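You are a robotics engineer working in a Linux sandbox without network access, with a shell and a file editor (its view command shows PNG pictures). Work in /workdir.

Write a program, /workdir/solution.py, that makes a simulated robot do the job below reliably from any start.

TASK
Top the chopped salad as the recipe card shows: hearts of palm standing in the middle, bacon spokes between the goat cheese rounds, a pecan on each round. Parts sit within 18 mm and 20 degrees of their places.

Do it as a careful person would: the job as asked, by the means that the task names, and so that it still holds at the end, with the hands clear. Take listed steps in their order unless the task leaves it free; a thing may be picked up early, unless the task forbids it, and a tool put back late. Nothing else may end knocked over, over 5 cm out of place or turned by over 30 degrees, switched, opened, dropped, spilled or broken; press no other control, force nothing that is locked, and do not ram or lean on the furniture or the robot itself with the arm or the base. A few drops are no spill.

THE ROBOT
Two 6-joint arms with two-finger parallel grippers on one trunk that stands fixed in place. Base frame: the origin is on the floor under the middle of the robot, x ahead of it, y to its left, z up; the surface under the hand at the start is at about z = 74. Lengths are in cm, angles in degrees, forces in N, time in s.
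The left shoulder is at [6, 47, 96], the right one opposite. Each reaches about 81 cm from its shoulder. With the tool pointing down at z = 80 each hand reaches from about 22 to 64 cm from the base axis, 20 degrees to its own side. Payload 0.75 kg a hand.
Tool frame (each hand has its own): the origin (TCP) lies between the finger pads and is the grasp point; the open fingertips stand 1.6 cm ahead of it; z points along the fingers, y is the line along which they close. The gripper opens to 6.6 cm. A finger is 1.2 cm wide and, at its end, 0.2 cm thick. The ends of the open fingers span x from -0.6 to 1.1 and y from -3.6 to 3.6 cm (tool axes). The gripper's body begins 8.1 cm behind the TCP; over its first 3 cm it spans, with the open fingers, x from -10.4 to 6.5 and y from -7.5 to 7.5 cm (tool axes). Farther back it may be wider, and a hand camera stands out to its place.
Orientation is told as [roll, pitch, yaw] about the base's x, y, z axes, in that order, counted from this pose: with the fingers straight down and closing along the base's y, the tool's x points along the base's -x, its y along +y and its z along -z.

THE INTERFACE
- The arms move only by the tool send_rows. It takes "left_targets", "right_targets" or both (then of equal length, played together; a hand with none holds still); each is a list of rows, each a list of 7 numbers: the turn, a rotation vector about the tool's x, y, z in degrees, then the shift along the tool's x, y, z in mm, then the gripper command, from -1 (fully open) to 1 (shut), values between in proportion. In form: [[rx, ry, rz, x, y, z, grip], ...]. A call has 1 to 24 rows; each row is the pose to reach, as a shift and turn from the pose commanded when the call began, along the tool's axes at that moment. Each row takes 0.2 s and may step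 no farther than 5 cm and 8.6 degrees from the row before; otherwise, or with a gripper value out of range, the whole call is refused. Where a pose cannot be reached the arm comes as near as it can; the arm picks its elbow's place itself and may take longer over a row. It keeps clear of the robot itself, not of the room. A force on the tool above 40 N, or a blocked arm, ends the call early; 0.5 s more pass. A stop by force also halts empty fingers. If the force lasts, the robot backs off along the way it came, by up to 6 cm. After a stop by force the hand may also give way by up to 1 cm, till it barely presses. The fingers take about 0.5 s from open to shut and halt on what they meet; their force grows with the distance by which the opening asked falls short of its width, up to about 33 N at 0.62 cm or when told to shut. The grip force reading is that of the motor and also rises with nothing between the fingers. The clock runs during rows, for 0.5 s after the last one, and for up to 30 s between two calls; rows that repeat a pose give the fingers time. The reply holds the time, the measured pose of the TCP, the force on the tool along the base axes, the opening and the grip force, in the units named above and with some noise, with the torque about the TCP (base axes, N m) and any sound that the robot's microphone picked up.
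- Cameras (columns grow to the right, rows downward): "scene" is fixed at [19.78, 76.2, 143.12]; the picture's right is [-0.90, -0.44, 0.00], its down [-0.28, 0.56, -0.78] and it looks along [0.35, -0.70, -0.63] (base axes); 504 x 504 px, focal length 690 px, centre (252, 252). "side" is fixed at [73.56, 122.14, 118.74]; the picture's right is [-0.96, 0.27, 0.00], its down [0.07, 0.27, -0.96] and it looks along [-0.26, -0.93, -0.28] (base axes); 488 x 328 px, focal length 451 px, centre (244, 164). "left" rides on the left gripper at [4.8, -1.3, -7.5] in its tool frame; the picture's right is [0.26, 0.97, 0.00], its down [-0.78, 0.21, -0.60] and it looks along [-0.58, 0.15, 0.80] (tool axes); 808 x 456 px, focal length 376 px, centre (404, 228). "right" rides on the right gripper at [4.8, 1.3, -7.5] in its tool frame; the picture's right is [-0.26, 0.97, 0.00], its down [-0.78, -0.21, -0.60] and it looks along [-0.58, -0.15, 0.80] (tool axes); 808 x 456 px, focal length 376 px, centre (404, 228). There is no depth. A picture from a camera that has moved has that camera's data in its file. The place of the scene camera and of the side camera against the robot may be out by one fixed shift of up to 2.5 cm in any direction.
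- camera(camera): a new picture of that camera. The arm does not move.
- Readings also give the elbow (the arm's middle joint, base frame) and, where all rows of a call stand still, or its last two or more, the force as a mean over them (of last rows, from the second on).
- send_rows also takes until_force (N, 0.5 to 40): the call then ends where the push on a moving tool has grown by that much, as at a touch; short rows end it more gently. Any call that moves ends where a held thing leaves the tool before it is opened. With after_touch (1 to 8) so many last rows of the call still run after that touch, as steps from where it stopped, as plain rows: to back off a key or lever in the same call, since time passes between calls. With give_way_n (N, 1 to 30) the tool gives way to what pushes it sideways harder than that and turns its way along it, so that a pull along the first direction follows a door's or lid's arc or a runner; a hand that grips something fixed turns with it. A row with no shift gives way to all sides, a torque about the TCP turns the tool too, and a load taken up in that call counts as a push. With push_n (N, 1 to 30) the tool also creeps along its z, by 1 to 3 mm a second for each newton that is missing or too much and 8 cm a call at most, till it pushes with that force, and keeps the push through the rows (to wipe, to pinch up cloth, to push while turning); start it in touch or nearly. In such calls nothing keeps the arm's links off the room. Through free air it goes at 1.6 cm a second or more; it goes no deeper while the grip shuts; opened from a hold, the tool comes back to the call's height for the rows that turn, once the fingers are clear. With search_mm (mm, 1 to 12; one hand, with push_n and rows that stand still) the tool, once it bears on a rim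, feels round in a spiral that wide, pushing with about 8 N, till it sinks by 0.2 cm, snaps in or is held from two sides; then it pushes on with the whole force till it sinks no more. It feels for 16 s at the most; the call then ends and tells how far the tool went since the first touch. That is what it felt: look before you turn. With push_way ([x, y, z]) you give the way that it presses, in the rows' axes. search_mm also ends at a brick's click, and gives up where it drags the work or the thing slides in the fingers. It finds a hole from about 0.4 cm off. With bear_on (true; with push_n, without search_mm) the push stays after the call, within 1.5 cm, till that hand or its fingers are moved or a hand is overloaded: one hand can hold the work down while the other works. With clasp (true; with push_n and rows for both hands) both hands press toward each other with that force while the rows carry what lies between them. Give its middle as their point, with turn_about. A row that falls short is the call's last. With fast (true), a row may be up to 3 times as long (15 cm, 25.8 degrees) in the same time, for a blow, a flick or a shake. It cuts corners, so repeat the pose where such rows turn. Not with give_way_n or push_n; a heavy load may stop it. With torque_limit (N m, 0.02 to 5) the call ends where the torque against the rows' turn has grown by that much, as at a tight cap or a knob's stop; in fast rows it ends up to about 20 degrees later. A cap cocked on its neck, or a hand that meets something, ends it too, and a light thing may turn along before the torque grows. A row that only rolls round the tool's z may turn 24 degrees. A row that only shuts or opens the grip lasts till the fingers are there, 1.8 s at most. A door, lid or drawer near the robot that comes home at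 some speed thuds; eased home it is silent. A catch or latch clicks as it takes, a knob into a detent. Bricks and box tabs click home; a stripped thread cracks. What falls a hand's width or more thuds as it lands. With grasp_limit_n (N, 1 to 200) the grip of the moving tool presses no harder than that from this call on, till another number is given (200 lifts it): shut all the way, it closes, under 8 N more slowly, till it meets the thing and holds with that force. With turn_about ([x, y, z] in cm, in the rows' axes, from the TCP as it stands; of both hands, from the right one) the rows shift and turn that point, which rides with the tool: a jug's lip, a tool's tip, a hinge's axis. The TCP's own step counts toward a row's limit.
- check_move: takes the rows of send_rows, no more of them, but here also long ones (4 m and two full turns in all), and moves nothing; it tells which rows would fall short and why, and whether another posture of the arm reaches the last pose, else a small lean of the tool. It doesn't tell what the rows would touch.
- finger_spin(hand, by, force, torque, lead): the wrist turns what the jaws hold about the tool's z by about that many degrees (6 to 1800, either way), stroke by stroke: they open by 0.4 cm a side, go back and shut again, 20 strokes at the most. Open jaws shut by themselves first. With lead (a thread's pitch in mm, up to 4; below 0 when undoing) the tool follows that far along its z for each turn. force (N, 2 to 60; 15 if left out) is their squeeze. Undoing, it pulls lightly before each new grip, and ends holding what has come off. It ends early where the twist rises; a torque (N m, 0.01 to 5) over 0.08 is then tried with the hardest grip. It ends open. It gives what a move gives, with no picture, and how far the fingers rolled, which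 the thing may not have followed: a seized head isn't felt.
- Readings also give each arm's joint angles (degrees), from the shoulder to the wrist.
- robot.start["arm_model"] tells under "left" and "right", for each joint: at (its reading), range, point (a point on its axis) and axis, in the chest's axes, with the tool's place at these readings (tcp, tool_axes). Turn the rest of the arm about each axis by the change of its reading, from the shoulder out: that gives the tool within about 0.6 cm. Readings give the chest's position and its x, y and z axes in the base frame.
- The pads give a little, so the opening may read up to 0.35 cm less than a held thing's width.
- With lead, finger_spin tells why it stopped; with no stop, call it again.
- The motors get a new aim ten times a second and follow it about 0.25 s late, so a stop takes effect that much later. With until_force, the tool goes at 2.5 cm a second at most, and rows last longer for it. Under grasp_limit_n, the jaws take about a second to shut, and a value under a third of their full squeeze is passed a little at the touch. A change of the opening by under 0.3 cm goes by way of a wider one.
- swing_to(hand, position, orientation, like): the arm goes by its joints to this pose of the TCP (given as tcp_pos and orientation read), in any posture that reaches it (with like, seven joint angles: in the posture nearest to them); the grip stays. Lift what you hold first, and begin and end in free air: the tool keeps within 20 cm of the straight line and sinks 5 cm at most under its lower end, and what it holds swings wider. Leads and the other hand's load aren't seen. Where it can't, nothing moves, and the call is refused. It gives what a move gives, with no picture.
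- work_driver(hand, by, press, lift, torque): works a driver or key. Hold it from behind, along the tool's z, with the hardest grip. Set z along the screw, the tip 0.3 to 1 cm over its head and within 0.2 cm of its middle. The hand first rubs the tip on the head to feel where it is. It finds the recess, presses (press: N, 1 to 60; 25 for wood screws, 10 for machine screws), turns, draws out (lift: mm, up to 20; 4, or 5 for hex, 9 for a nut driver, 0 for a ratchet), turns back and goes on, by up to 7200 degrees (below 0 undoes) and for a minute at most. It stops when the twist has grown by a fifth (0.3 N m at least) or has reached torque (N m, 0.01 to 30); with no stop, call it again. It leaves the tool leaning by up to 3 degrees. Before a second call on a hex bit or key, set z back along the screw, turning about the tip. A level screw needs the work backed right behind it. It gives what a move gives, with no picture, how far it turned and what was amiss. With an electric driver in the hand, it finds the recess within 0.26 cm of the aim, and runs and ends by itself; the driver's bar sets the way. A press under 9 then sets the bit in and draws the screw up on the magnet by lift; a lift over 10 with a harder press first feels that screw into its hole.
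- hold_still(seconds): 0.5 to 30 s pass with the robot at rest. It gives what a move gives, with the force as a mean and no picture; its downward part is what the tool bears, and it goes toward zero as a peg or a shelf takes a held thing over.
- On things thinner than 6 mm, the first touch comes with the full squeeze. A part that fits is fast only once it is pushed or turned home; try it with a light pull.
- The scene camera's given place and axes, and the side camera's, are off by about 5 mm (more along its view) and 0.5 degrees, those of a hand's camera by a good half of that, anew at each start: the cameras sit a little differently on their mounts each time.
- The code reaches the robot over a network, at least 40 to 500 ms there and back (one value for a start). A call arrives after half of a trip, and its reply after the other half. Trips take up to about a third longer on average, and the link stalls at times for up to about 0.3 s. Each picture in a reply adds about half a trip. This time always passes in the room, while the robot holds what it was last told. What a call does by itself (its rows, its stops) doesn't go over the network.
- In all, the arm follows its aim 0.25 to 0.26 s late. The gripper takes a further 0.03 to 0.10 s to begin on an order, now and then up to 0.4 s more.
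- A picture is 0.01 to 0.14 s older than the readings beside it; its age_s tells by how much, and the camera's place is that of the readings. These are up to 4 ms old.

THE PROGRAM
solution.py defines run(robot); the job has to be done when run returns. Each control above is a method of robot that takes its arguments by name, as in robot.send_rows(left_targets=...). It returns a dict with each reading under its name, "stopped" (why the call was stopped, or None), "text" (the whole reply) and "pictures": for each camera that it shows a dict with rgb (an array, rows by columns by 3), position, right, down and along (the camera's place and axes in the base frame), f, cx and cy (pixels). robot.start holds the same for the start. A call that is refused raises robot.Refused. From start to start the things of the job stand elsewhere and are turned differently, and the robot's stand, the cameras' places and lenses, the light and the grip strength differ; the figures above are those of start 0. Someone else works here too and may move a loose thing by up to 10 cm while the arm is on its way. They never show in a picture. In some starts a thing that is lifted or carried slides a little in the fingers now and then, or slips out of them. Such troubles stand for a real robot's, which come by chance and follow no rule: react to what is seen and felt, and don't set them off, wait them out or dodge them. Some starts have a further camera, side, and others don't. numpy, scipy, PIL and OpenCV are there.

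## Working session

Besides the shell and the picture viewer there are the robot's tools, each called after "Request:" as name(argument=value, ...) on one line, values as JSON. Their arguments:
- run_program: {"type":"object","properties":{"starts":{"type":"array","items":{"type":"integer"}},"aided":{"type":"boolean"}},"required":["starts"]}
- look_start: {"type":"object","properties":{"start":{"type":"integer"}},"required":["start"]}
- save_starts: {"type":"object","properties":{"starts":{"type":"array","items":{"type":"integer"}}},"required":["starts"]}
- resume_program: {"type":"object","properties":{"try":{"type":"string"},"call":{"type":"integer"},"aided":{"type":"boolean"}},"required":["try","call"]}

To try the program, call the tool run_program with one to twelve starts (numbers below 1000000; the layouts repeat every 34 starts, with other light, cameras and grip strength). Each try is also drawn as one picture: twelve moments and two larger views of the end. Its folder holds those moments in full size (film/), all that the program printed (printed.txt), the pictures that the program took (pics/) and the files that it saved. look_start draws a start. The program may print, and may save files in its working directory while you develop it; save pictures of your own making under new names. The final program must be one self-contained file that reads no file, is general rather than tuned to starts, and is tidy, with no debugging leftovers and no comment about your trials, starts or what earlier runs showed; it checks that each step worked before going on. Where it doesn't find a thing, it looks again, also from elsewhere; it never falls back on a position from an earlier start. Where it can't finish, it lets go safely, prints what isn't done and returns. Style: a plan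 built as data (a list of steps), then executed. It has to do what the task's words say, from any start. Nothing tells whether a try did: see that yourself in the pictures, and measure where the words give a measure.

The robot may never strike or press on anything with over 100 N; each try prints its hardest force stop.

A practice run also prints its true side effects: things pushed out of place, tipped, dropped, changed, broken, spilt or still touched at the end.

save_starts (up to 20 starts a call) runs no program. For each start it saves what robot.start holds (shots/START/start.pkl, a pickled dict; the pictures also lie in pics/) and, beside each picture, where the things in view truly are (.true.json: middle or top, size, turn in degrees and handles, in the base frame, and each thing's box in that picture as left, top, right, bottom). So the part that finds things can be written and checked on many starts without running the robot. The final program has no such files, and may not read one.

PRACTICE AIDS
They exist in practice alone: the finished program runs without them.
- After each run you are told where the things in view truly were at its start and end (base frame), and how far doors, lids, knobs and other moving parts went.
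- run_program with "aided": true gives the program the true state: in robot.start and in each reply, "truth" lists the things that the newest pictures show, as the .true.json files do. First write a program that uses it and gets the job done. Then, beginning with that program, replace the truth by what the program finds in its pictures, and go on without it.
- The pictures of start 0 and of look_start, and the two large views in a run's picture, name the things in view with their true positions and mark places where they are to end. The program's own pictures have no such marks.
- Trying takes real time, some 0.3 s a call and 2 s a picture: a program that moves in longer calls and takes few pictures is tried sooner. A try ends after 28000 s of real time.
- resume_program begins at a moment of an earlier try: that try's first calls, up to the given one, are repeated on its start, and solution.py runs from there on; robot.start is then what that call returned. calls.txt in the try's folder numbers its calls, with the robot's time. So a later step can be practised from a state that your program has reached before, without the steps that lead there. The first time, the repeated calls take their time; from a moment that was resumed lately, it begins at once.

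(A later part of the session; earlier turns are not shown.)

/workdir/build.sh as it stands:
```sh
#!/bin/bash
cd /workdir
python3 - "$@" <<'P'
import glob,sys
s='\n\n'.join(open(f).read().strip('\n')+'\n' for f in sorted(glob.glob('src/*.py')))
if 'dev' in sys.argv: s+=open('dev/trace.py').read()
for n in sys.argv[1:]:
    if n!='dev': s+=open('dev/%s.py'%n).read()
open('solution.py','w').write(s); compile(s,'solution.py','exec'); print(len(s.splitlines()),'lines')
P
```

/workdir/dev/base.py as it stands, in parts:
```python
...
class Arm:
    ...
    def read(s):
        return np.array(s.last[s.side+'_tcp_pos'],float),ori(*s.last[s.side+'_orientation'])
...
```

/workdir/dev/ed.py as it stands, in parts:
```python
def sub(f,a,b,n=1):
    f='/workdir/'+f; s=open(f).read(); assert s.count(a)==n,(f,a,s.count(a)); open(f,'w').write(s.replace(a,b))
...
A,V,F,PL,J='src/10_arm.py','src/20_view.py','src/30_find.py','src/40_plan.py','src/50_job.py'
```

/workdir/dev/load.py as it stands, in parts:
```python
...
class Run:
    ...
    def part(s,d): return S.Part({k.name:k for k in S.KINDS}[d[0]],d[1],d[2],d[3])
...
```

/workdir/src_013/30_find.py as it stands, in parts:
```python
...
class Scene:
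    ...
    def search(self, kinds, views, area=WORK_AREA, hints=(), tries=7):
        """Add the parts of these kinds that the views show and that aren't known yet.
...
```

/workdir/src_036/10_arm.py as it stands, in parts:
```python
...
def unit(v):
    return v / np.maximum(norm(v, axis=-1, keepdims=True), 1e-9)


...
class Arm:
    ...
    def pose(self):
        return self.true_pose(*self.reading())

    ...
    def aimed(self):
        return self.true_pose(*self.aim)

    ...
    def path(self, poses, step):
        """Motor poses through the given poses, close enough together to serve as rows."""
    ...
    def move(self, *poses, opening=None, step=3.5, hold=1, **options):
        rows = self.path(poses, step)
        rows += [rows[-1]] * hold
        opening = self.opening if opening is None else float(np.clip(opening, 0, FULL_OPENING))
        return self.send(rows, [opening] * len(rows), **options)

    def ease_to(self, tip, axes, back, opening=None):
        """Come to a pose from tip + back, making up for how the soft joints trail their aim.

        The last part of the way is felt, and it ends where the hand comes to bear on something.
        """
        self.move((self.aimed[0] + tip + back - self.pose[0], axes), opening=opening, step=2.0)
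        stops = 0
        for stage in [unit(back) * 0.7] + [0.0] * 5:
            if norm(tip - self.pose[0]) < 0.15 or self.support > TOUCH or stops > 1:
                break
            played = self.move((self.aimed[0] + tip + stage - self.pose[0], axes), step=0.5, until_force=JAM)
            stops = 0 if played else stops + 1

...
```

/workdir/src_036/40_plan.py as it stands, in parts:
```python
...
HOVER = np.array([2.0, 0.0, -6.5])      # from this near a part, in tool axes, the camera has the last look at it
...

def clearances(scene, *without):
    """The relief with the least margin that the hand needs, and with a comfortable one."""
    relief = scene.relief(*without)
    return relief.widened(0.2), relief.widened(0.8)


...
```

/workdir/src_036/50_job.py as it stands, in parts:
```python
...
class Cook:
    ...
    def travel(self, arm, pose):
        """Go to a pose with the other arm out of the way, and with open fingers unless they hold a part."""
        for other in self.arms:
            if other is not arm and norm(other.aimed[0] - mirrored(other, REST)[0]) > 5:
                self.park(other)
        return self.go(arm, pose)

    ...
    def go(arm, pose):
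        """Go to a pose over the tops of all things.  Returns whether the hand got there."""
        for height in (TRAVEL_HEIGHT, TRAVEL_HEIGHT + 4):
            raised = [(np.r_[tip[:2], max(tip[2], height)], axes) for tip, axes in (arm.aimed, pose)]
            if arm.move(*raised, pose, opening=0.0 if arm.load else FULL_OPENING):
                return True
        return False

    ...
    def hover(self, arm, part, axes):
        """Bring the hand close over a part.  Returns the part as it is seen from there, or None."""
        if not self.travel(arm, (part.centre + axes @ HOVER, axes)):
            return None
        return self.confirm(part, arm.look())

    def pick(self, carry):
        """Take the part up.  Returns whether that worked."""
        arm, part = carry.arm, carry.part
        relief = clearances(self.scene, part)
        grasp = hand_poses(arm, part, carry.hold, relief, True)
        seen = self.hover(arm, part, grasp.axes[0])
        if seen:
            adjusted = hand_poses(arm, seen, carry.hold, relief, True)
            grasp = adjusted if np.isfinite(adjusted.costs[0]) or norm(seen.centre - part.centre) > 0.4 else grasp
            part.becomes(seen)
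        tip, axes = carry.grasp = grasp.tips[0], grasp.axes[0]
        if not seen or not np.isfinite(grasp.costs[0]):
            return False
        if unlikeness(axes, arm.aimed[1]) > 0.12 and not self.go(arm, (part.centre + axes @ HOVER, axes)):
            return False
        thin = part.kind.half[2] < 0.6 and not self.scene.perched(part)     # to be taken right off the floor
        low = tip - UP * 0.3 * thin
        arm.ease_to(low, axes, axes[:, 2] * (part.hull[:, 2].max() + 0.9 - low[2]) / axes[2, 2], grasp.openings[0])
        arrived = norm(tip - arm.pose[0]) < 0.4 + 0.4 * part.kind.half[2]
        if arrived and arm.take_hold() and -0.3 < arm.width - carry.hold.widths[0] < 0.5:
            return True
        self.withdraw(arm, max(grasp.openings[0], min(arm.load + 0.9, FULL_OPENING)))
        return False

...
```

```bash
cd /workdir && python3 - <<'E'
import sys; sys.path.insert(0,'dev')
from ed import *
sub(A,'''        """Come to a pose from tip + back, making up for how the soft joints trail their aim.

        The last part of the way is felt, and it ends where the hand comes to bear on something.
        """
        self.move((self.aimed[0] + tip + back - self.pose[0], axes), opening=opening, step=2.0)
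''','''        """Come to a pose in a straight line through tip + back, making up for how the soft joints trail their aim.

        The last part of the way is felt, and it ends where the hand comes to bear on something.
        """
        near = self.aimed[0] + tip + back - self.pose[0]
        self.move((near + 2.5 * unit(back), axes), (near, axes), opening=opening, step=2.0)
''')
sub(PL,'''def clearances(scene, *without):''','''def hovering(part, axes):
    """The pose for the last look at a part, with the fingers well over the things around it."""
    offset = axes @ HOVER
    return part.centre + np.r_[offset[:2], max(offset[2], 5.0)], axes


def clearances(scene, *without):''')
sub(J,"self.travel(arm, (part.centre + axes @ HOVER, axes))","self.travel(arm, hovering(part, axes))")
sub(J,"self.go(arm, (part.centre + axes @ HOVER, axes))","self.go(arm, hovering(part, axes))")
E
./build.sh dev; awk 'length>120' src/*.py | wc -l; grep -n -A22 "    def path" src/10_arm.py | cut -c1-140
```

```text
1646 lines
0
214:    def path(self, poses, step):
215-        """Motor poses through the given poses, close enough together to serve as rows."""
216-        rows, here = [self.aim], self.coordinates(*self.aimed)
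217-        for pose in poses:
218-            there = self.coordinates(*pose)
219-            change = there - here
220-            count = int(max(norm(change[:3]) / step, (norm(change[3:5]) + abs(change[5])) / 7.5)) + 1
221-            for i in range(count):
222-                rows += bridge(rows[-1], self.motor_pose(here + change * (i + 1) / count))
223-            here = there
224-        return rows[1:]
225-
226-    def send(self, poses, openings, **options):
227-        """Play motor poses as rows.  Returns False if the robot did not play them to the end."""
228-        for first in range(0, len(poses), 20):
229-            chunk, (tcp, axes) = poses[first:first + 20], self.aim
230-            rows = [[*rotvec_of(axes.T @ a), *(axes.T @ (p - tcp) * 10), 1 - 2 * opening / FULL_OPENING]
231-                    for (p, a), opening in zip(chunk, openings[first:])]
232-            self.reply = self.robot.send_rows(**{self.side + "_targets": np.array(rows).tolist()}, **options)
233-            self.opening = openings[first + len(chunk) - 1]
234-            played = not self.reply["stopped"] and norm(self.reading()[0] - chunk[-1][0]) < 3.5
235-            self.aim = chunk[-1] if played else self.reading()
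236-            if self.width < self.load - 0.5 and not self.take_hold():
```

```bash
cd /workdir && python3 - <<'E'
import re,glob,numpy as np
n=0
for f in sorted(glob.glob('runs/0[23]*/trace.txt')):
    if f[5:8] not in('026','027','035','036','037'): continue
    L=open(f).read().split('\n')
    for i,l in enumerate(L):
        m=re.search(r'ease \[([^\]]*)\] lean(\d+) slack (\S+) short \[([^\]]*)\] calls (\d+).* sup (\S+)',l)
        if m:
            n+=1; s=np.array(m[4].split(),float)
            if np.linalg.norm(s)>0.95: print(f[5:18],m[1],'lean',m[2],'slack',m[3],'short',s,'calls',m[5],'sup',m[6],'|',L[i+1][7:40].strip())
print(n)
E
```

```text
026_start126/  69.43 -15.37  75.8  lean 57 slack -1.0 short [-0.11 -0.46 -1.02] calls 3 sup 10.8 | AGAIN call 81 b[ 69.43 -15.37  74
026_start126/  70.71 -12.94  74.43 lean 49 slack 0.1 short [-0.28 -0.19 -1.03] calls 3 sup 5.7 | AGAIN call 147 b[ 65.48 -15.69  7
026_start134/  77.87 -33.94  74.46 lean 49 slack 0.1 short [-0.19 -0.6  -3.11] calls 1 sup 4.8 | AGAIN call 159 b[ 71.28 -35.14  7
026_start134/  77.95 -34.59  74.44 lean 49 slack 0.2 short [-0.5  -0.12 -0.82] calls 4 sup 6.3 | AGAIN call 175 b[ 72.53 -35.52  7
035_start1024  61.31 -36.36  73.89 lean 7 slack 1.1 short [-0.69 -0.13 -1.12] calls 3 sup 16.7 | picked False w 3.89
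035_start146/  66.77 -31.3   74.29 lean 15 slack 2.2 short [-0.27 -0.09 -1.07] calls 3 sup 4.6 | picked False w 3.04
036_start159/  62.55 -43.33  73.94 lean 7 slack 0.9 short [-0.    1.17 -0.22] calls 1 sup 9.9 | picked False w 3.93
037_start168/  35.34 -12.02  74.12 lean 37 slack 5.7 short [-2.83  0.49 -2.2 ] calls 1 sup 10.9 | picked False w 3.87
1580
```

Request:
run_program(starts=[168,173,174,175,176,177,178,179,180,181,182,183], aided=true)

```text
start 168: the program ran to its end; ended at 812 s after 405 calls; force stops 0; side effects: none; picture: runs/038_start168/film.png
truly, at the start (base frame, cm): salad plate middle [52.9, -5.0, 75.4], turned -90.0 degrees; heart of palm piece middle [53.6, 30.7, 76.3], turned 85.0 degrees; heart of palm piece middle [35.9, 24.4, 75.3], turned 76.0 degrees; heart of palm piece middle [34.6, 18.5, 75.3], turned -42.0 degrees; bacon strip middle [57.1, -23.2, 75.5], turned 15.0 degrees; bacon strip middle [63.0, -53.1, 74.5], turned 78.0 degrees; bacon strip middle [61.0, -39.5, 75.1], turned -162.0 degrees; goat cheese round middle [56.7, 42.4, 74.8], turned 22.0 degrees; goat cheese round middle [55.9, 24.1, 75.8], turned 33.0 degrees; goat cheese round middle [56.7, 14.1, 75.8], turned -59.0 degrees; candied pecan middle [35.4, -12.2, 74.5], turned -18.0 degrees; candied pecan middle [44.6, -32.7, 75.5], turned -1.0 degrees; candied pecan middle [45.1, -39.9, 75.5], turned 7.0 degrees; maple prep board middle [51.0, 23.5, 74.5], turned -90.0 degrees; white prep board middle [49.3, -32.4, 74.5], turned -86.0 degrees
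truly, at the end (base frame, cm): salad plate middle [52.8, -5.0, 75.4], turned -90.0 degrees; heart of palm piece middle [51.4, -7.1, 78.1], turned 134.0 degrees; heart of palm piece middle [51.9, -3.5, 78.1], turned 1.0 degrees; heart of palm piece middle [54.9, -5.6, 78.1], turned 28.0 degrees; bacon strip middle [56.0, 0.6, 77.3], turned 59.0 degrees; bacon strip middle [45.7, -5.1, 77.3], turned 179.0 degrees; bacon strip middle [56.0, -11.0, 77.3], turned -61.0 degrees; goat cheese round middle [49.4, -10.8, 77.6], turned 40.0 degrees; goat cheese round middle [59.4, -5.2, 77.6], turned -32.0 degrees; goat cheese round middle [49.4, 0.7, 77.6], turned -81.0 degrees; candied pecan middle [59.1, -5.2, 78.9], turned -178.0 degrees; candied pecan middle [49.8, 0.2, 78.9], turned -60.0 degrees; candied pecan middle [49.1, -10.9, 78.9], turned 60.0 degrees; white prep board middle [49.6, -32.1, 74.5], turned -87.0 degrees; maple prep board middle [51.0, 23.5, 74.5], turned -90.0 degrees
The salad is topped.

start 173: the program ran to its end; ended at 945 s after 446 calls; force stops 0; side effects: none; picture: runs/038_start173/film.png
truly, at the start (base frame, cm): salad plate middle [58.5, 5.3, 75.4], turned -90.0 degrees; heart of palm piece middle [41.9, 34.4, 76.3], turned 92.0 degrees; heart of palm piece middle [59.6, 31.8, 75.3], turned 29.0 degrees; heart of palm piece middle [33.1, 44.3, 75.2], turned 68.0 degrees; bacon strip middle [58.7, -14.9, 75.5], turned 126.0 degrees; bacon strip middle [68.3, -13.2, 74.5], turned -93.0 degrees; bacon strip middle [55.9, -42.6, 74.5], turned 101.0 degrees; goat cheese round middle [49.7, 45.4, 75.4], turned 9.0 degrees; goat cheese round middle [48.6, 36.5, 75.8], turned 45.0 degrees; goat cheese round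 middle [44.4, 26.1, 75.8], turned 120.0 degrees; candied pecan middle [46.3, -16.3, 75.5], turned 7.0 degrees; candied pecan middle [46.3, -23.5, 75.5], turned -5.0 degrees; candied pecan middle [47.9, -31.0, 75.5], turned 30.0 degrees; maple prep board middle [41.8, 34.5, 74.5], turned -107.0 degrees; white prep board middle [51.0, -23.5, 74.5], turned -90.0 degrees
truly, at the end (base frame, cm): salad plate middle [58.5, 5.3, 75.4], turned -90.0 degrees; heart of palm piece middle [57.1, 3.4, 78.1], turned -171.0 degrees; heart of palm piece middle [60.6, 5.4, 78.1], turned -16.0 degrees; heart of palm piece middle [57.3, 7.2, 78.1], turned -27.0 degrees; bacon strip middle [61.8, 11.1, 77.3], turned 59.0 degrees; bacon strip middle [51.4, 5.8, 77.3], turned -179.0 degrees; bacon strip middle [62.1, -0.3, 77.3], turned -57.0 degrees; goat cheese round middle [65.2, 5.4, 77.6], turned -78.0 degrees; goat cheese round middle [55.1, 10.9, 77.6], turned 71.0 degrees; goat cheese round middle [55.2, -0.6, 77.6], turned 138.0 degrees; candied pecan middle [65.3, 5.4, 78.9], turned 177.0 degrees; candied pecan middle [55.3, -0.3, 78.9], turned -119.0 degrees; candied pecan middle [55.2, 11.4, 78.9], turned -60.0 degrees; maple prep board middle [41.6, 34.6, 74.5], turned -106.0 degrees; white prep board middle [50.8, -23.6, 74.5], turned -89.0 degrees
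The salad is topped.

start 174: the program ran to its end; ended at 933 s after 477 calls; force stops 0; side effects: none; picture: runs/038_start174/film.png
truly, at the start (base frame, cm): salad plate middle [56.5, -1.5, 75.4], turned -90.0 degrees; heart of palm piece middle [42.3, 36.4, 75.3], turned 117.0 degrees; heart of palm piece middle [30.3, 17.8, 75.3], turned -77.0 degrees; heart of palm piece middle [38.8, 16.8, 75.3], turned -57.0 degrees; bacon strip middle [48.1, -42.9, 75.0], turned 10.0 degrees; bacon strip middle [49.4, -23.9, 75.5], turned -92.0 degrees; bacon strip middle [60.5, -37.0, 75.0], turned 54.0 degrees; goat cheese round middle [69.8, 33.7, 75.8], turned -16.0 degrees; goat cheese round middle [67.0, 27.1, 75.8], turned -28.0 degrees; goat cheese round middle [64.1, 18.8, 75.8], turned 95.0 degrees; candied pecan middle [41.9, -22.7, 75.5], turned -68.0 degrees; candied pecan middle [42.7, -31.1, 75.5], turned 8.0 degrees; candied pecan middle [44.4, -38.1, 75.5], turned 16.0 degrees; white prep board middle [47.3, -30.0, 74.5], turned -77.0 degrees; maple prep board middle [63.3, 28.7, 74.5], turned -113.0 degrees
truly, at the end (base frame, cm): salad plate middle [56.5, -1.5, 75.4], turned -89.0 degrees; heart of palm piece middle [55.3, -3.6, 78.1], turned 74.0 degrees; heart of palm piece middle [55.3, 0.6, 78.1], turned 173.0 degrees; heart of palm piece middle [58.3, -1.2, 78.1], turned -123.0 degrees; bacon strip middle [59.9, -7.3, 77.3], turned -67.0 degrees; bacon strip middle [60.0, 4.4, 77.3], turned 61.0 degrees; bacon strip middle [49.6, -1.9, 77.3], turned -179.0 degrees; goat cheese round middle [53.1, -7.4, 77.6], turned -55.0 degrees; goat cheese round middle [63.1, -1.3, 77.6], turned -103.0 degrees; goat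 cheese round middle [53.0, 4.3, 77.6], turned 85.0 degrees; candied pecan middle [62.8, -1.3, 78.9], turned -4.0 degrees; candied pecan middle [52.6, -7.9, 78.9], turned -120.0 degrees; candied pecan middle [52.7, 4.3, 78.9], turned -61.0 degrees; white prep board middle [47.3, -30.0, 74.5], turned -77.0 degrees
The salad is topped.

start 175: the program ran to its end; ended at 1111 s after 473 calls; force stops 0; side effects: none; picture: runs/038_start175/film.png
truly, at the start (base frame, cm): salad plate middle [58.3, -4.3, 75.4], turned -92.0 degrees; heart of palm piece middle [57.6, 36.6, 75.3], turned -80.0 degrees; heart of palm piece middle [34.9, 21.9, 76.3], turned -144.0 degrees; heart of palm piece middle [63.9, 32.7, 75.3], turned -59.0 degrees; bacon strip middle [36.9, 1.2, 74.5], turned -13.0 degrees; bacon strip middle [55.3, -52.3, 74.5], turned 32.0 degrees; bacon strip middle [63.9, -23.3, 74.5], turned 67.0 degrees; goat cheese round middle [49.0, 32.0, 75.8], turned -2.0 degrees; goat cheese round middle [47.8, 24.8, 75.8], turned -14.0 degrees; goat cheese round middle [46.7, 17.7, 75.8], turned -6.0 degrees; candied pecan middle [42.1, -22.8, 75.4], turned 96.0 degrees; candied pecan middle [43.7, -32.6, 75.5], turned 103.0 degrees; candied pecan middle [41.9, -41.8, 75.5], turned 1.0 degrees; white prep board middle [46.8, -34.8, 74.5], turned -92.0 degrees; maple prep board middle [43.9, 25.5, 74.5], turned -99.0 degrees
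truly, at the end (base frame, cm): salad plate middle [58.3, -4.3, 75.4], turned -92.0 degrees; heart of palm piece middle [60.6, -4.5, 78.1], turned -137.0 degrees; heart of palm piece middle [57.0, -2.6, 78.1], turned 120.0 degrees; heart of palm piece middle [57.2, -5.9, 78.1], turned -29.0 degrees; bacon strip middle [51.6, -4.1, 77.3], turned 178.0 degrees; bacon strip middle [61.6, -10.1, 77.3], turned -64.0 degrees; bacon strip middle [62.0, 1.5, 77.3], turned 53.0 degrees; goat cheese round middle [54.8, -10.0, 77.6], turned -2.0 degrees; goat cheese round middle [54.7, 1.4, 77.6], turned 111.0 degrees; goat cheese round middle [65.0, -4.8, 77.6], turned -82.0 degrees; candied pecan middle [54.9, -10.0, 78.9], turned 56.0 degrees; candied pecan middle [65.1, -5.1, 78.9], turned -4.0 degrees; candied pecan middle [54.7, 1.1, 78.9], turned -61.0 degrees; white prep board middle [46.8, -34.8, 74.5], turned -92.0 degrees; maple prep board middle [43.9, 25.5, 74.5], turned -99.0 degrees
The salad is topped.

start 176: the program ran to its end; ended at 1001 s after 442 calls; force stops 0; side effects: none; picture: runs/038_start176/film.png
truly, at the start (base frame, cm): salad plate middle [58.5, -6.7, 75.4], turned -91.0 degrees; heart of palm piece middle [69.8, 27.2, 75.3], turned -34.0 degrees; heart of palm piece middle [60.7, 20.7, 75.3], turned 44.0 degrees; heart of palm piece middle [33.4, 35.4, 75.2], turned -177.0 degrees; bacon strip middle [29.9, -38.6, 74.5], turned -106.0 degrees; bacon strip middle [53.2, -25.2, 75.5], turned -167.0 degrees; bacon strip middle [64.5, -42.3, 74.5], turned -168.0 degrees; goat cheese round middle [43.7, 29.0, 75.8], turned 13.0 degrees; goat cheese round middle [44.5, 21.8, 75.8], turned 1.0 degrees; goat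 cheese round middle [45.2, 14.7, 75.8], turned 9.0 degrees; candied pecan middle [45.4, -26.9, 75.5], turned 8.0 degrees; candied pecan middle [44.4, -35.0, 75.5], turned -40.0 degrees; candied pecan middle [45.7, -41.3, 75.5], turned 4.0 degrees; maple prep board middle [40.5, 21.4, 74.5], turned -84.0 degrees; white prep board middle [50.3, -34.0, 74.5], turned -89.0 degrees
truly, at the end (base frame, cm): salad plate middle [58.5, -6.7, 75.4], turned -92.0 degrees; heart of palm piece middle [57.1, -8.9, 78.1], turned -81.0 degrees; heart of palm piece middle [57.4, -4.8, 78.1], turned -20.0 degrees; heart of palm piece middle [60.7, -7.2, 78.1], turned -174.0 degrees; bacon strip middle [62.0, -1.3, 77.3], turned 59.0 degrees; bacon strip middle [61.7, -12.6, 77.3], turned -63.0 degrees; bacon strip middle [52.0, -6.7, 77.3], turned 179.0 degrees; goat cheese round middle [54.6, -12.4, 77.6], turned 22.0 degrees; goat cheese round middle [64.8, -7.3, 77.6], turned -81.0 degrees; goat cheese round middle [55.2, -0.8, 77.6], turned -27.0 degrees; candied pecan middle [55.4, -0.9, 78.9], turned 122.0 degrees; candied pecan middle [64.9, -7.4, 78.9], turned -1.0 degrees; candied pecan middle [54.5, -12.6, 78.9], turned -121.0 degrees; maple prep board middle [40.5, 21.4, 74.5], turned -84.0 degrees; white prep board middle [50.3, -34.0, 74.5], turned -89.0 degrees
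The salad is topped.

start 177: the program ran to its end; ended at 853 s after 431 calls; force stops 0; side effects: none; picture: runs/038_start177/film.png
truly, at the start (base frame, cm): salad plate middle [50.3, 0.8, 75.4], turned -92.0 degrees; heart of palm piece middle [38.1, 41.3, 76.3], turned -21.0 degrees; heart of palm piece middle [68.7, 18.1, 75.3], turned 15.0 degrees; heart of palm piece middle [46.3, 27.2, 76.3], turned 74.0 degrees; bacon strip middle [58.6, -24.6, 75.5], turned -135.0 degrees; bacon strip middle [31.1, -8.3, 74.5], turned 69.0 degrees; bacon strip middle [58.7, -44.4, 75.5], turned 171.0 degrees; goat cheese round middle [46.6, 41.3, 75.8], turned 48.0 degrees; goat cheese round middle [50.8, 34.0, 75.8], turned 13.0 degrees; goat cheese round middle [53.1, 27.1, 75.8], turned 21.0 degrees; candied pecan middle [50.1, -20.5, 75.0], turned 178.0 degrees; candied pecan middle [48.6, -32.5, 75.5], turned -15.0 degrees; candied pecan middle [49.0, -39.0, 75.5], turned 88.0 degrees
truly, at the end (base frame, cm): salad plate middle [50.3, 0.8, 75.4], turned -92.0 degrees; heart of palm piece middle [48.9, -0.8, 78.1], turned -67.0 degrees; heart of palm piece middle [49.3, 2.8, 78.1], turned -32.0 degrees; heart of palm piece middle [51.6, 1.5, 78.1], turned -10.0 degrees; bacon strip middle [53.6, -5.1, 77.3], turned -64.0 degrees; bacon strip middle [54.0, 6.3, 77.3], turned 57.0 degrees; bacon strip middle [43.8, 0.8, 77.3], turned 179.0 degrees; goat cheese round middle [47.2, 6.8, 77.6], turned 73.0 degrees; goat cheese round middle [46.7, -4.8, 77.6], turned 14.0 degrees; goat cheese round middle [56.9, 0.6, 77.6], turned 119.0 degrees; candied pecan middle [47.0, 6.7, 78.9], turned -61.0 degrees; candied pecan middle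 [56.8, 0.3, 78.9], turned 177.0 degrees; candied pecan middle [46.6, -4.9, 78.9], turned 57.0 degrees; maple prep board middle [47.0, 32.7, 74.5], turned -72.0 degrees; white prep board middle [53.5, -33.7, 74.5], turned -98.0 degrees
The salad is topped.

start 178: the program ran to its end; ended at 744 s after 381 calls; force stops 0; side effects: none; picture: runs/038_start178/film.png
truly, at the start (base frame, cm): salad plate middle [54.1, 1.0, 75.4], turned -2.0 degrees; heart of palm piece middle [70.8, 21.8, 75.3], turned 49.0 degrees; heart of palm piece middle [75.3, 25.5, 75.3], turned 86.0 degrees; heart of palm piece middle [62.1, 28.2, 75.2], turned -72.0 degrees; bacon strip middle [28.1, -17.9, 74.5], turned -158.0 degrees; bacon strip middle [40.2, -48.7, 74.5], turned -124.0 degrees; bacon strip middle [67.7, -18.6, 74.5], turned -57.0 degrees; goat cheese round middle [49.3, 41.2, 75.8], turned -166.0 degrees; goat cheese round middle [52.2, 32.5, 75.8], turned 15.0 degrees; goat cheese round middle [54.6, 25.7, 75.8], turned 23.0 degrees; candied pecan middle [46.7, -16.6, 75.3], turned -113.0 degrees; candied pecan middle [46.5, -26.2, 75.5], turned -108.0 degrees; candied pecan middle [46.3, -35.7, 75.5], turned 3.0 degrees; maple prep board middle [48.4, 31.1, 74.5], turned -70.0 degrees; white prep board middle [51.0, -28.5, 74.5], turned -90.0 degrees
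truly, at the end (base frame, cm): salad plate middle [54.1, 1.0, 75.4], turned -2.0 degrees; heart of palm piece middle [52.3, 0.0, 78.1], turned 43.0 degrees; heart of palm piece middle [54.2, 3.1, 78.1], turned 15.0 degrees; heart of palm piece middle [56.0, 0.1, 78.1], turned 113.0 degrees; bacon strip middle [53.9, -5.5, 77.3], turned -90.0 degrees; bacon strip middle [60.0, 4.4, 77.3], turned 28.0 degrees; bacon strip middle [48.5, 4.9, 77.3], turned 148.0 degrees; goat cheese round middle [48.3, -2.1, 77.6], turned 104.0 degrees; goat cheese round middle [54.4, 7.7, 77.6], turned 53.0 degrees; goat cheese round middle [59.8, -2.5, 77.6], turned 100.0 degrees; candied pecan middle [48.1, -2.0, 78.9], turned -151.0 degrees; candied pecan middle [59.9, -2.7, 78.9], turned 149.0 degrees; candied pecan middle [54.3, 7.7, 78.9], turned 90.0 degrees; maple prep board middle [48.4, 31.1, 74.5], turned -70.0 degrees; white prep board middle [51.0, -28.6, 74.5], turned -89.0 degrees
The salad is topped.

start 179: the program ran to its end; ended at 797 s after 416 calls; force stops 0; side effects: none; picture: runs/038_start179/film.png
truly, at the start (base frame, cm): salad plate middle [55.4, 5.3, 75.4], turned -86.0 degrees; heart of palm piece middle [34.2, 42.5, 75.3], turned 91.0 degrees; heart of palm piece middle [37.4, 11.0, 75.3], turned -118.0 degrees; heart of palm piece middle [47.2, 26.0, 76.3], turned -158.0 degrees; bacon strip middle [54.7, -17.8, 75.0], turned -3.0 degrees; bacon strip middle [31.3, 0.6, 74.5], turned 178.0 degrees; bacon strip middle [64.9, -24.5, 74.5], turned -169.0 degrees; goat cheese round middle [63.7, 40.3, 74.8], turned 140.0 degrees; goat cheese round middle [51.1, 36.1, 75.8], turned 1.0 degrees; goat cheese round middle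 [51.8, 29.0, 75.8], turned 9.0 degrees; candied pecan middle [39.5, -16.1, 75.5], turned -21.0 degrees; candied pecan middle [40.4, -27.0, 75.5], turned 8.0 degrees; candied pecan middle [43.1, -34.0, 75.5], turned 70.0 degrees; maple prep board middle [47.1, 35.7, 74.5], turned -84.0 degrees; white prep board middle [45.0, -26.0, 74.5], turned -77.0 degrees
truly, at the end (base frame, cm): salad plate middle [55.4, 5.3, 75.4], turned -86.0 degrees; heart of palm piece middle [54.3, 7.3, 78.1], turned -4.0 degrees; heart of palm piece middle [57.2, 5.6, 78.1], turned -35.0 degrees; heart of palm piece middle [53.9, 3.9, 78.1], turned -151.0 degrees; bacon strip middle [58.5, 11.4, 77.3], turned 63.0 degrees; bacon strip middle [59.2, 0.1, 77.3], turned -60.0 degrees; bacon strip middle [48.5, 5.1, 77.3], turned -175.0 degrees; goat cheese round middle [51.9, 11.0, 77.6], turned 131.0 degrees; goat cheese round middle [52.3, -0.4, 77.6], turned -86.0 degrees; goat cheese round middle [61.9, 6.3, 77.6], turned -36.0 degrees; candied pecan middle [61.9, 7.0, 78.9], turned -1.0 degrees; candied pecan middle [52.1, -0.4, 78.9], turned -118.0 degrees; candied pecan middle [51.8, 11.0, 78.9], turned 127.0 degrees; white prep board middle [45.0, -26.0, 74.5], turned -78.0 degrees; maple prep board middle [47.1, 35.7, 74.5], turned -84.0 degrees
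The salad is topped.

start 180: the program ran to its end; ended at 1139 s after 513 calls; force stops 0; side effects: none; picture: runs/038_start180/film.png
truly, at the start (base frame, cm): salad plate middle [57.2, -4.1, 75.4], turned -86.0 degrees; heart of palm piece middle [74.5, 26.5, 75.3], turned 56.0 degrees; heart of palm piece middle [43.0, 19.9, 76.3], turned 143.0 degrees; heart of palm piece middle [54.5, 38.4, 75.3], turned -171.0 degrees; bacon strip middle [34.5, -22.1, 74.5], turned 62.0 degrees; bacon strip middle [58.5, -47.6, 75.3], turned -92.0 degrees; bacon strip middle [67.0, -30.3, 74.5], turned 96.0 degrees; goat cheese round middle [55.0, 30.7, 75.8], turned 7.0 degrees; goat cheese round middle [55.0, 23.5, 75.8], turned -5.0 degrees; goat cheese round middle [55.0, 16.3, 75.8], turned 3.0 degrees; candied pecan middle [44.0, -29.3, 75.5], turned 12.0 degrees; candied pecan middle [45.2, -34.3, 75.5], turned -70.0 degrees; candied pecan middle [46.4, -39.4, 75.5], turned 164.0 degrees; maple prep board middle [51.0, 23.5, 74.5], turned -90.0 degrees; white prep board middle [49.3, -36.1, 74.5], turned -85.0 degrees
truly, at the end (base frame, cm): salad plate middle [57.2, -4.1, 75.4], turned -86.0 degrees; heart of palm piece middle [74.5, 26.5, 75.3], turned 56.0 degrees; heart of palm piece middle [43.0, 19.9, 76.3], turned 143.0 degrees; heart of palm piece middle [54.5, 38.4, 75.3], turned -171.0 degrees; bacon strip middle [34.5, -22.1, 74.5], turned 62.0 degrees; bacon strip middle [58.5, -47.6, 75.3], turned -92.0 degrees; bacon strip middle [67.0, -30.3, 74.5], turned 96.0 degrees; goat cheese round middle [55.0, 30.7, 75.8], turned 7.0 degrees; goat cheese round middle [55.0, 23.5, 75.8], turned -5.0 degrees; goat cheese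 round middle [55.0, 16.3, 75.8], turned 3.0 degrees; candied pecan middle [44.0, -29.3, 75.5], turned 12.0 degrees; candied pecan middle [45.2, -34.3, 75.5], turned -70.0 degrees; candied pecan middle [46.4, -39.4, 75.5], turned 164.0 degrees; white prep board middle [49.3, -36.1, 74.5], turned -85.0 degrees; maple prep board middle [51.0, 23.5, 74.5], turned -90.0 degrees
Not finished: not everything was found within reach. Not in place: 3 x heart of palm, 3 x bacon strip, 3 x goat cheese round, 3 x pecan.

start 181: the program ran to its end; ended at 991 s after 487 calls; force stops 0; side effects: none; picture: runs/038_start181/film.png
truly, at the start (base frame, cm): salad plate middle [57.5, 5.9, 75.4], turned -86.0 degrees; heart of palm piece middle [32.6, 43.7, 75.3], turned 29.0 degrees; heart of palm piece middle [41.9, 31.2, 75.3], turned -22.0 degrees; heart of palm piece middle [52.8, 32.7, 76.3], turned -63.0 degrees; bacon strip middle [68.9, -30.1, 75.1], turned -138.0 degrees; bacon strip middle [38.7, -38.9, 74.5], turned -159.0 degrees; bacon strip middle [28.6, -15.0, 74.5], turned -30.0 degrees; goat cheese round middle [48.5, 49.6, 74.8], turned -19.0 degrees; goat cheese round middle [60.6, 36.5, 75.8], turned 12.0 degrees; goat cheese round middle [62.8, 29.6, 75.8], turned 20.0 degrees; candied pecan middle [50.3, -20.5, 75.5], turned 22.0 degrees; candied pecan middle [53.2, -24.9, 75.5], turned -108.0 degrees; candied pecan middle [53.9, -34.4, 75.5], turned 18.0 degrees; white prep board middle [56.6, -26.2, 74.5], turned -75.0 degrees; maple prep board middle [56.8, 35.3, 74.5], turned -73.0 degrees
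truly, at the end (base frame, cm): salad plate middle [57.5, 6.0, 75.4], turned -86.0 degrees; heart of palm piece middle [56.3, 7.6, 78.1], turned -84.0 degrees; heart of palm piece middle [56.5, 3.7, 78.1], turned -60.0 degrees; heart of palm piece middle [59.3, 6.3, 78.1], turned -65.0 degrees; bacon strip middle [50.7, 5.5, 77.3], turned -178.0 degrees; bacon strip middle [61.5, 0.5, 77.3], turned -54.0 degrees; bacon strip middle [60.6, 12.1, 77.3], turned 62.0 degrees; goat cheese round middle [53.9, 11.4, 77.6], turned 35.0 degrees; goat cheese round middle [54.5, -0.2, 77.6], turned 8.0 degrees; goat cheese round middle [64.3, 6.4, 77.6], turned -25.0 degrees; candied pecan middle [64.0, 6.4, 78.9], turned 179.0 degrees; candied pecan middle [54.6, -0.3, 78.9], turned -116.0 degrees; candied pecan middle [54.0, 11.6, 78.9], turned 125.0 degrees; maple prep board middle [56.8, 35.3, 74.5], turned -73.0 degrees; white prep board middle [56.7, -26.1, 74.5], turned -75.0 degrees
The salad is topped.

start 182: the program ran to its end; ended at 985 s after 455 calls; force stops 0; side effects: none; picture: runs/038_start182/film.png
truly, at the start (base frame, cm): salad plate middle [56.4, 4.8, 75.4], turned -91.0 degrees; heart of palm piece middle [66.8, 38.6, 75.3], turned -157.0 degrees; heart of palm piece middle [36.5, 40.3, 75.3], turned 71.0 degrees; heart of palm piece middle [38.9, 38.1, 75.2], turned -90.0 degrees; bacon strip middle [37.9, -23.3, 74.5], turned -93.0 degrees; bacon strip middle [72.8, -27.0, 74.5], turned 148.0 degrees; bacon strip middle [30.8, -26.5, 74.5], turned -124.0 degrees; goat cheese round middle [56.1, 42.9, 75.8], turned -86.0 degrees; goat cheese round middle [54.8, 32.1, 75.8], turned -3.0 degrees; goat cheese round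 middle [56.9, 23.5, 75.8], turned -108.0 degrees; candied pecan middle [45.9, -15.2, 75.5], turned 8.0 degrees; candied pecan middle [46.0, -22.4, 75.5], turned -4.0 degrees; candied pecan middle [46.1, -29.6, 75.5], turned 4.0 degrees; white prep board middle [50.7, -22.3, 74.5], turned -89.0 degrees; maple prep board middle [50.8, 32.0, 74.5], turned -88.0 degrees
truly, at the end (base frame, cm): salad plate middle [56.4, 4.8, 75.4], turned -91.0 degrees; heart of palm piece middle [58.6, 4.9, 78.1], turned 156.0 degrees; heart of palm piece middle [55.0, 3.3, 78.1], turned -73.0 degrees; heart of palm piece middle [55.2, 6.6, 78.1], turned -141.0 degrees; bacon strip middle [59.9, 10.6, 77.3], turned 60.0 degrees; bacon strip middle [49.6, 4.7, 77.3], turned -174.0 degrees; bacon strip middle [59.9, -1.3, 77.3], turned -64.0 degrees; goat cheese round middle [52.9, 10.7, 77.6], turned -163.0 degrees; goat cheese round middle [52.9, -0.9, 77.6], turned 9.0 degrees; goat cheese round middle [62.8, 4.9, 77.6], turned -26.0 degrees; candied pecan middle [62.8, 4.9, 78.9], turned 177.0 degrees; candied pecan middle [52.7, -1.0, 78.9], turned 59.0 degrees; candied pecan middle [52.8, 10.7, 78.9], turned -63.0 degrees; maple prep board middle [50.8, 32.0, 74.5], turned -88.0 degrees; white prep board middle [50.8, -22.3, 74.5], turned -89.0 degrees
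The salad is topped.

start 183: the program ran to its end; ended at 970 s after 435 calls; force stops 0; side effects: none; picture: runs/038_start183/film.png
truly, at the start (base frame, cm): salad plate middle [54.5, 4.2, 75.4], turned 89.0 degrees; heart of palm piece middle [53.9, 25.8, 76.3], turned 45.0 degrees; heart of palm piece middle [45.3, 36.7, 76.3], turned -111.0 degrees; heart of palm piece middle [36.4, 21.7, 75.3], turned -38.0 degrees; bacon strip middle [35.3, -36.7, 74.5], turned -40.0 degrees; bacon strip middle [46.4, -41.0, 74.5], turned 28.0 degrees; bacon strip middle [58.9, -15.2, 75.5], turned -129.0 degrees; goat cheese round middle [59.0, 41.6, 75.8], turned 111.0 degrees; goat cheese round middle [56.8, 35.9, 75.8], turned -16.0 degrees; goat cheese round middle [57.1, 30.3, 75.8], turned 165.0 degrees; candied pecan middle [46.3, -16.3, 75.5], turned 7.0 degrees; candied pecan middle [46.3, -23.5, 75.5], turned -5.0 degrees; candied pecan middle [46.3, -30.7, 75.5], turned 3.0 degrees; white prep board middle [51.0, -23.5, 74.5], turned -90.0 degrees; maple prep board middle [52.8, 36.7, 74.5], turned -101.0 degrees
truly, at the end (base frame, cm): salad plate middle [54.5, 4.2, 75.4], turned 89.0 degrees; heart of palm piece middle [55.5, 2.5, 78.1], turned 104.0 degrees; heart of palm piece middle [52.3, 4.2, 78.1], turned 172.0 degrees; heart of palm piece middle [55.4, 6.2, 78.1], turned -129.0 degrees; bacon strip middle [61.1, 4.1, 77.3], turned -7.0 degrees; bacon strip middle [51.0, 10.2, 77.3], turned 118.0 degrees; bacon strip middle [51.2, -1.2, 77.3], turned -120.0 degrees; goat cheese round middle [47.9, 4.2, 77.6], turned -178.0 degrees; goat cheese round middle [57.9, 10.2, 77.6], turned -108.0 degrees; goat cheese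 round middle [57.7, -1.8, 77.6], turned -140.0 degrees; candied pecan middle [57.7, -2.5, 78.9], turned -60.0 degrees; candied pecan middle [47.9, 4.1, 78.9], turned 0.0 degrees; candied pecan middle [58.1, 10.7, 78.9], turned 57.0 degrees; maple prep board middle [52.8, 36.7, 74.5], turned -101.0 degrees; white prep board middle [51.0, -23.3, 74.5], turned -90.0 degrees
The salad is topped.
```

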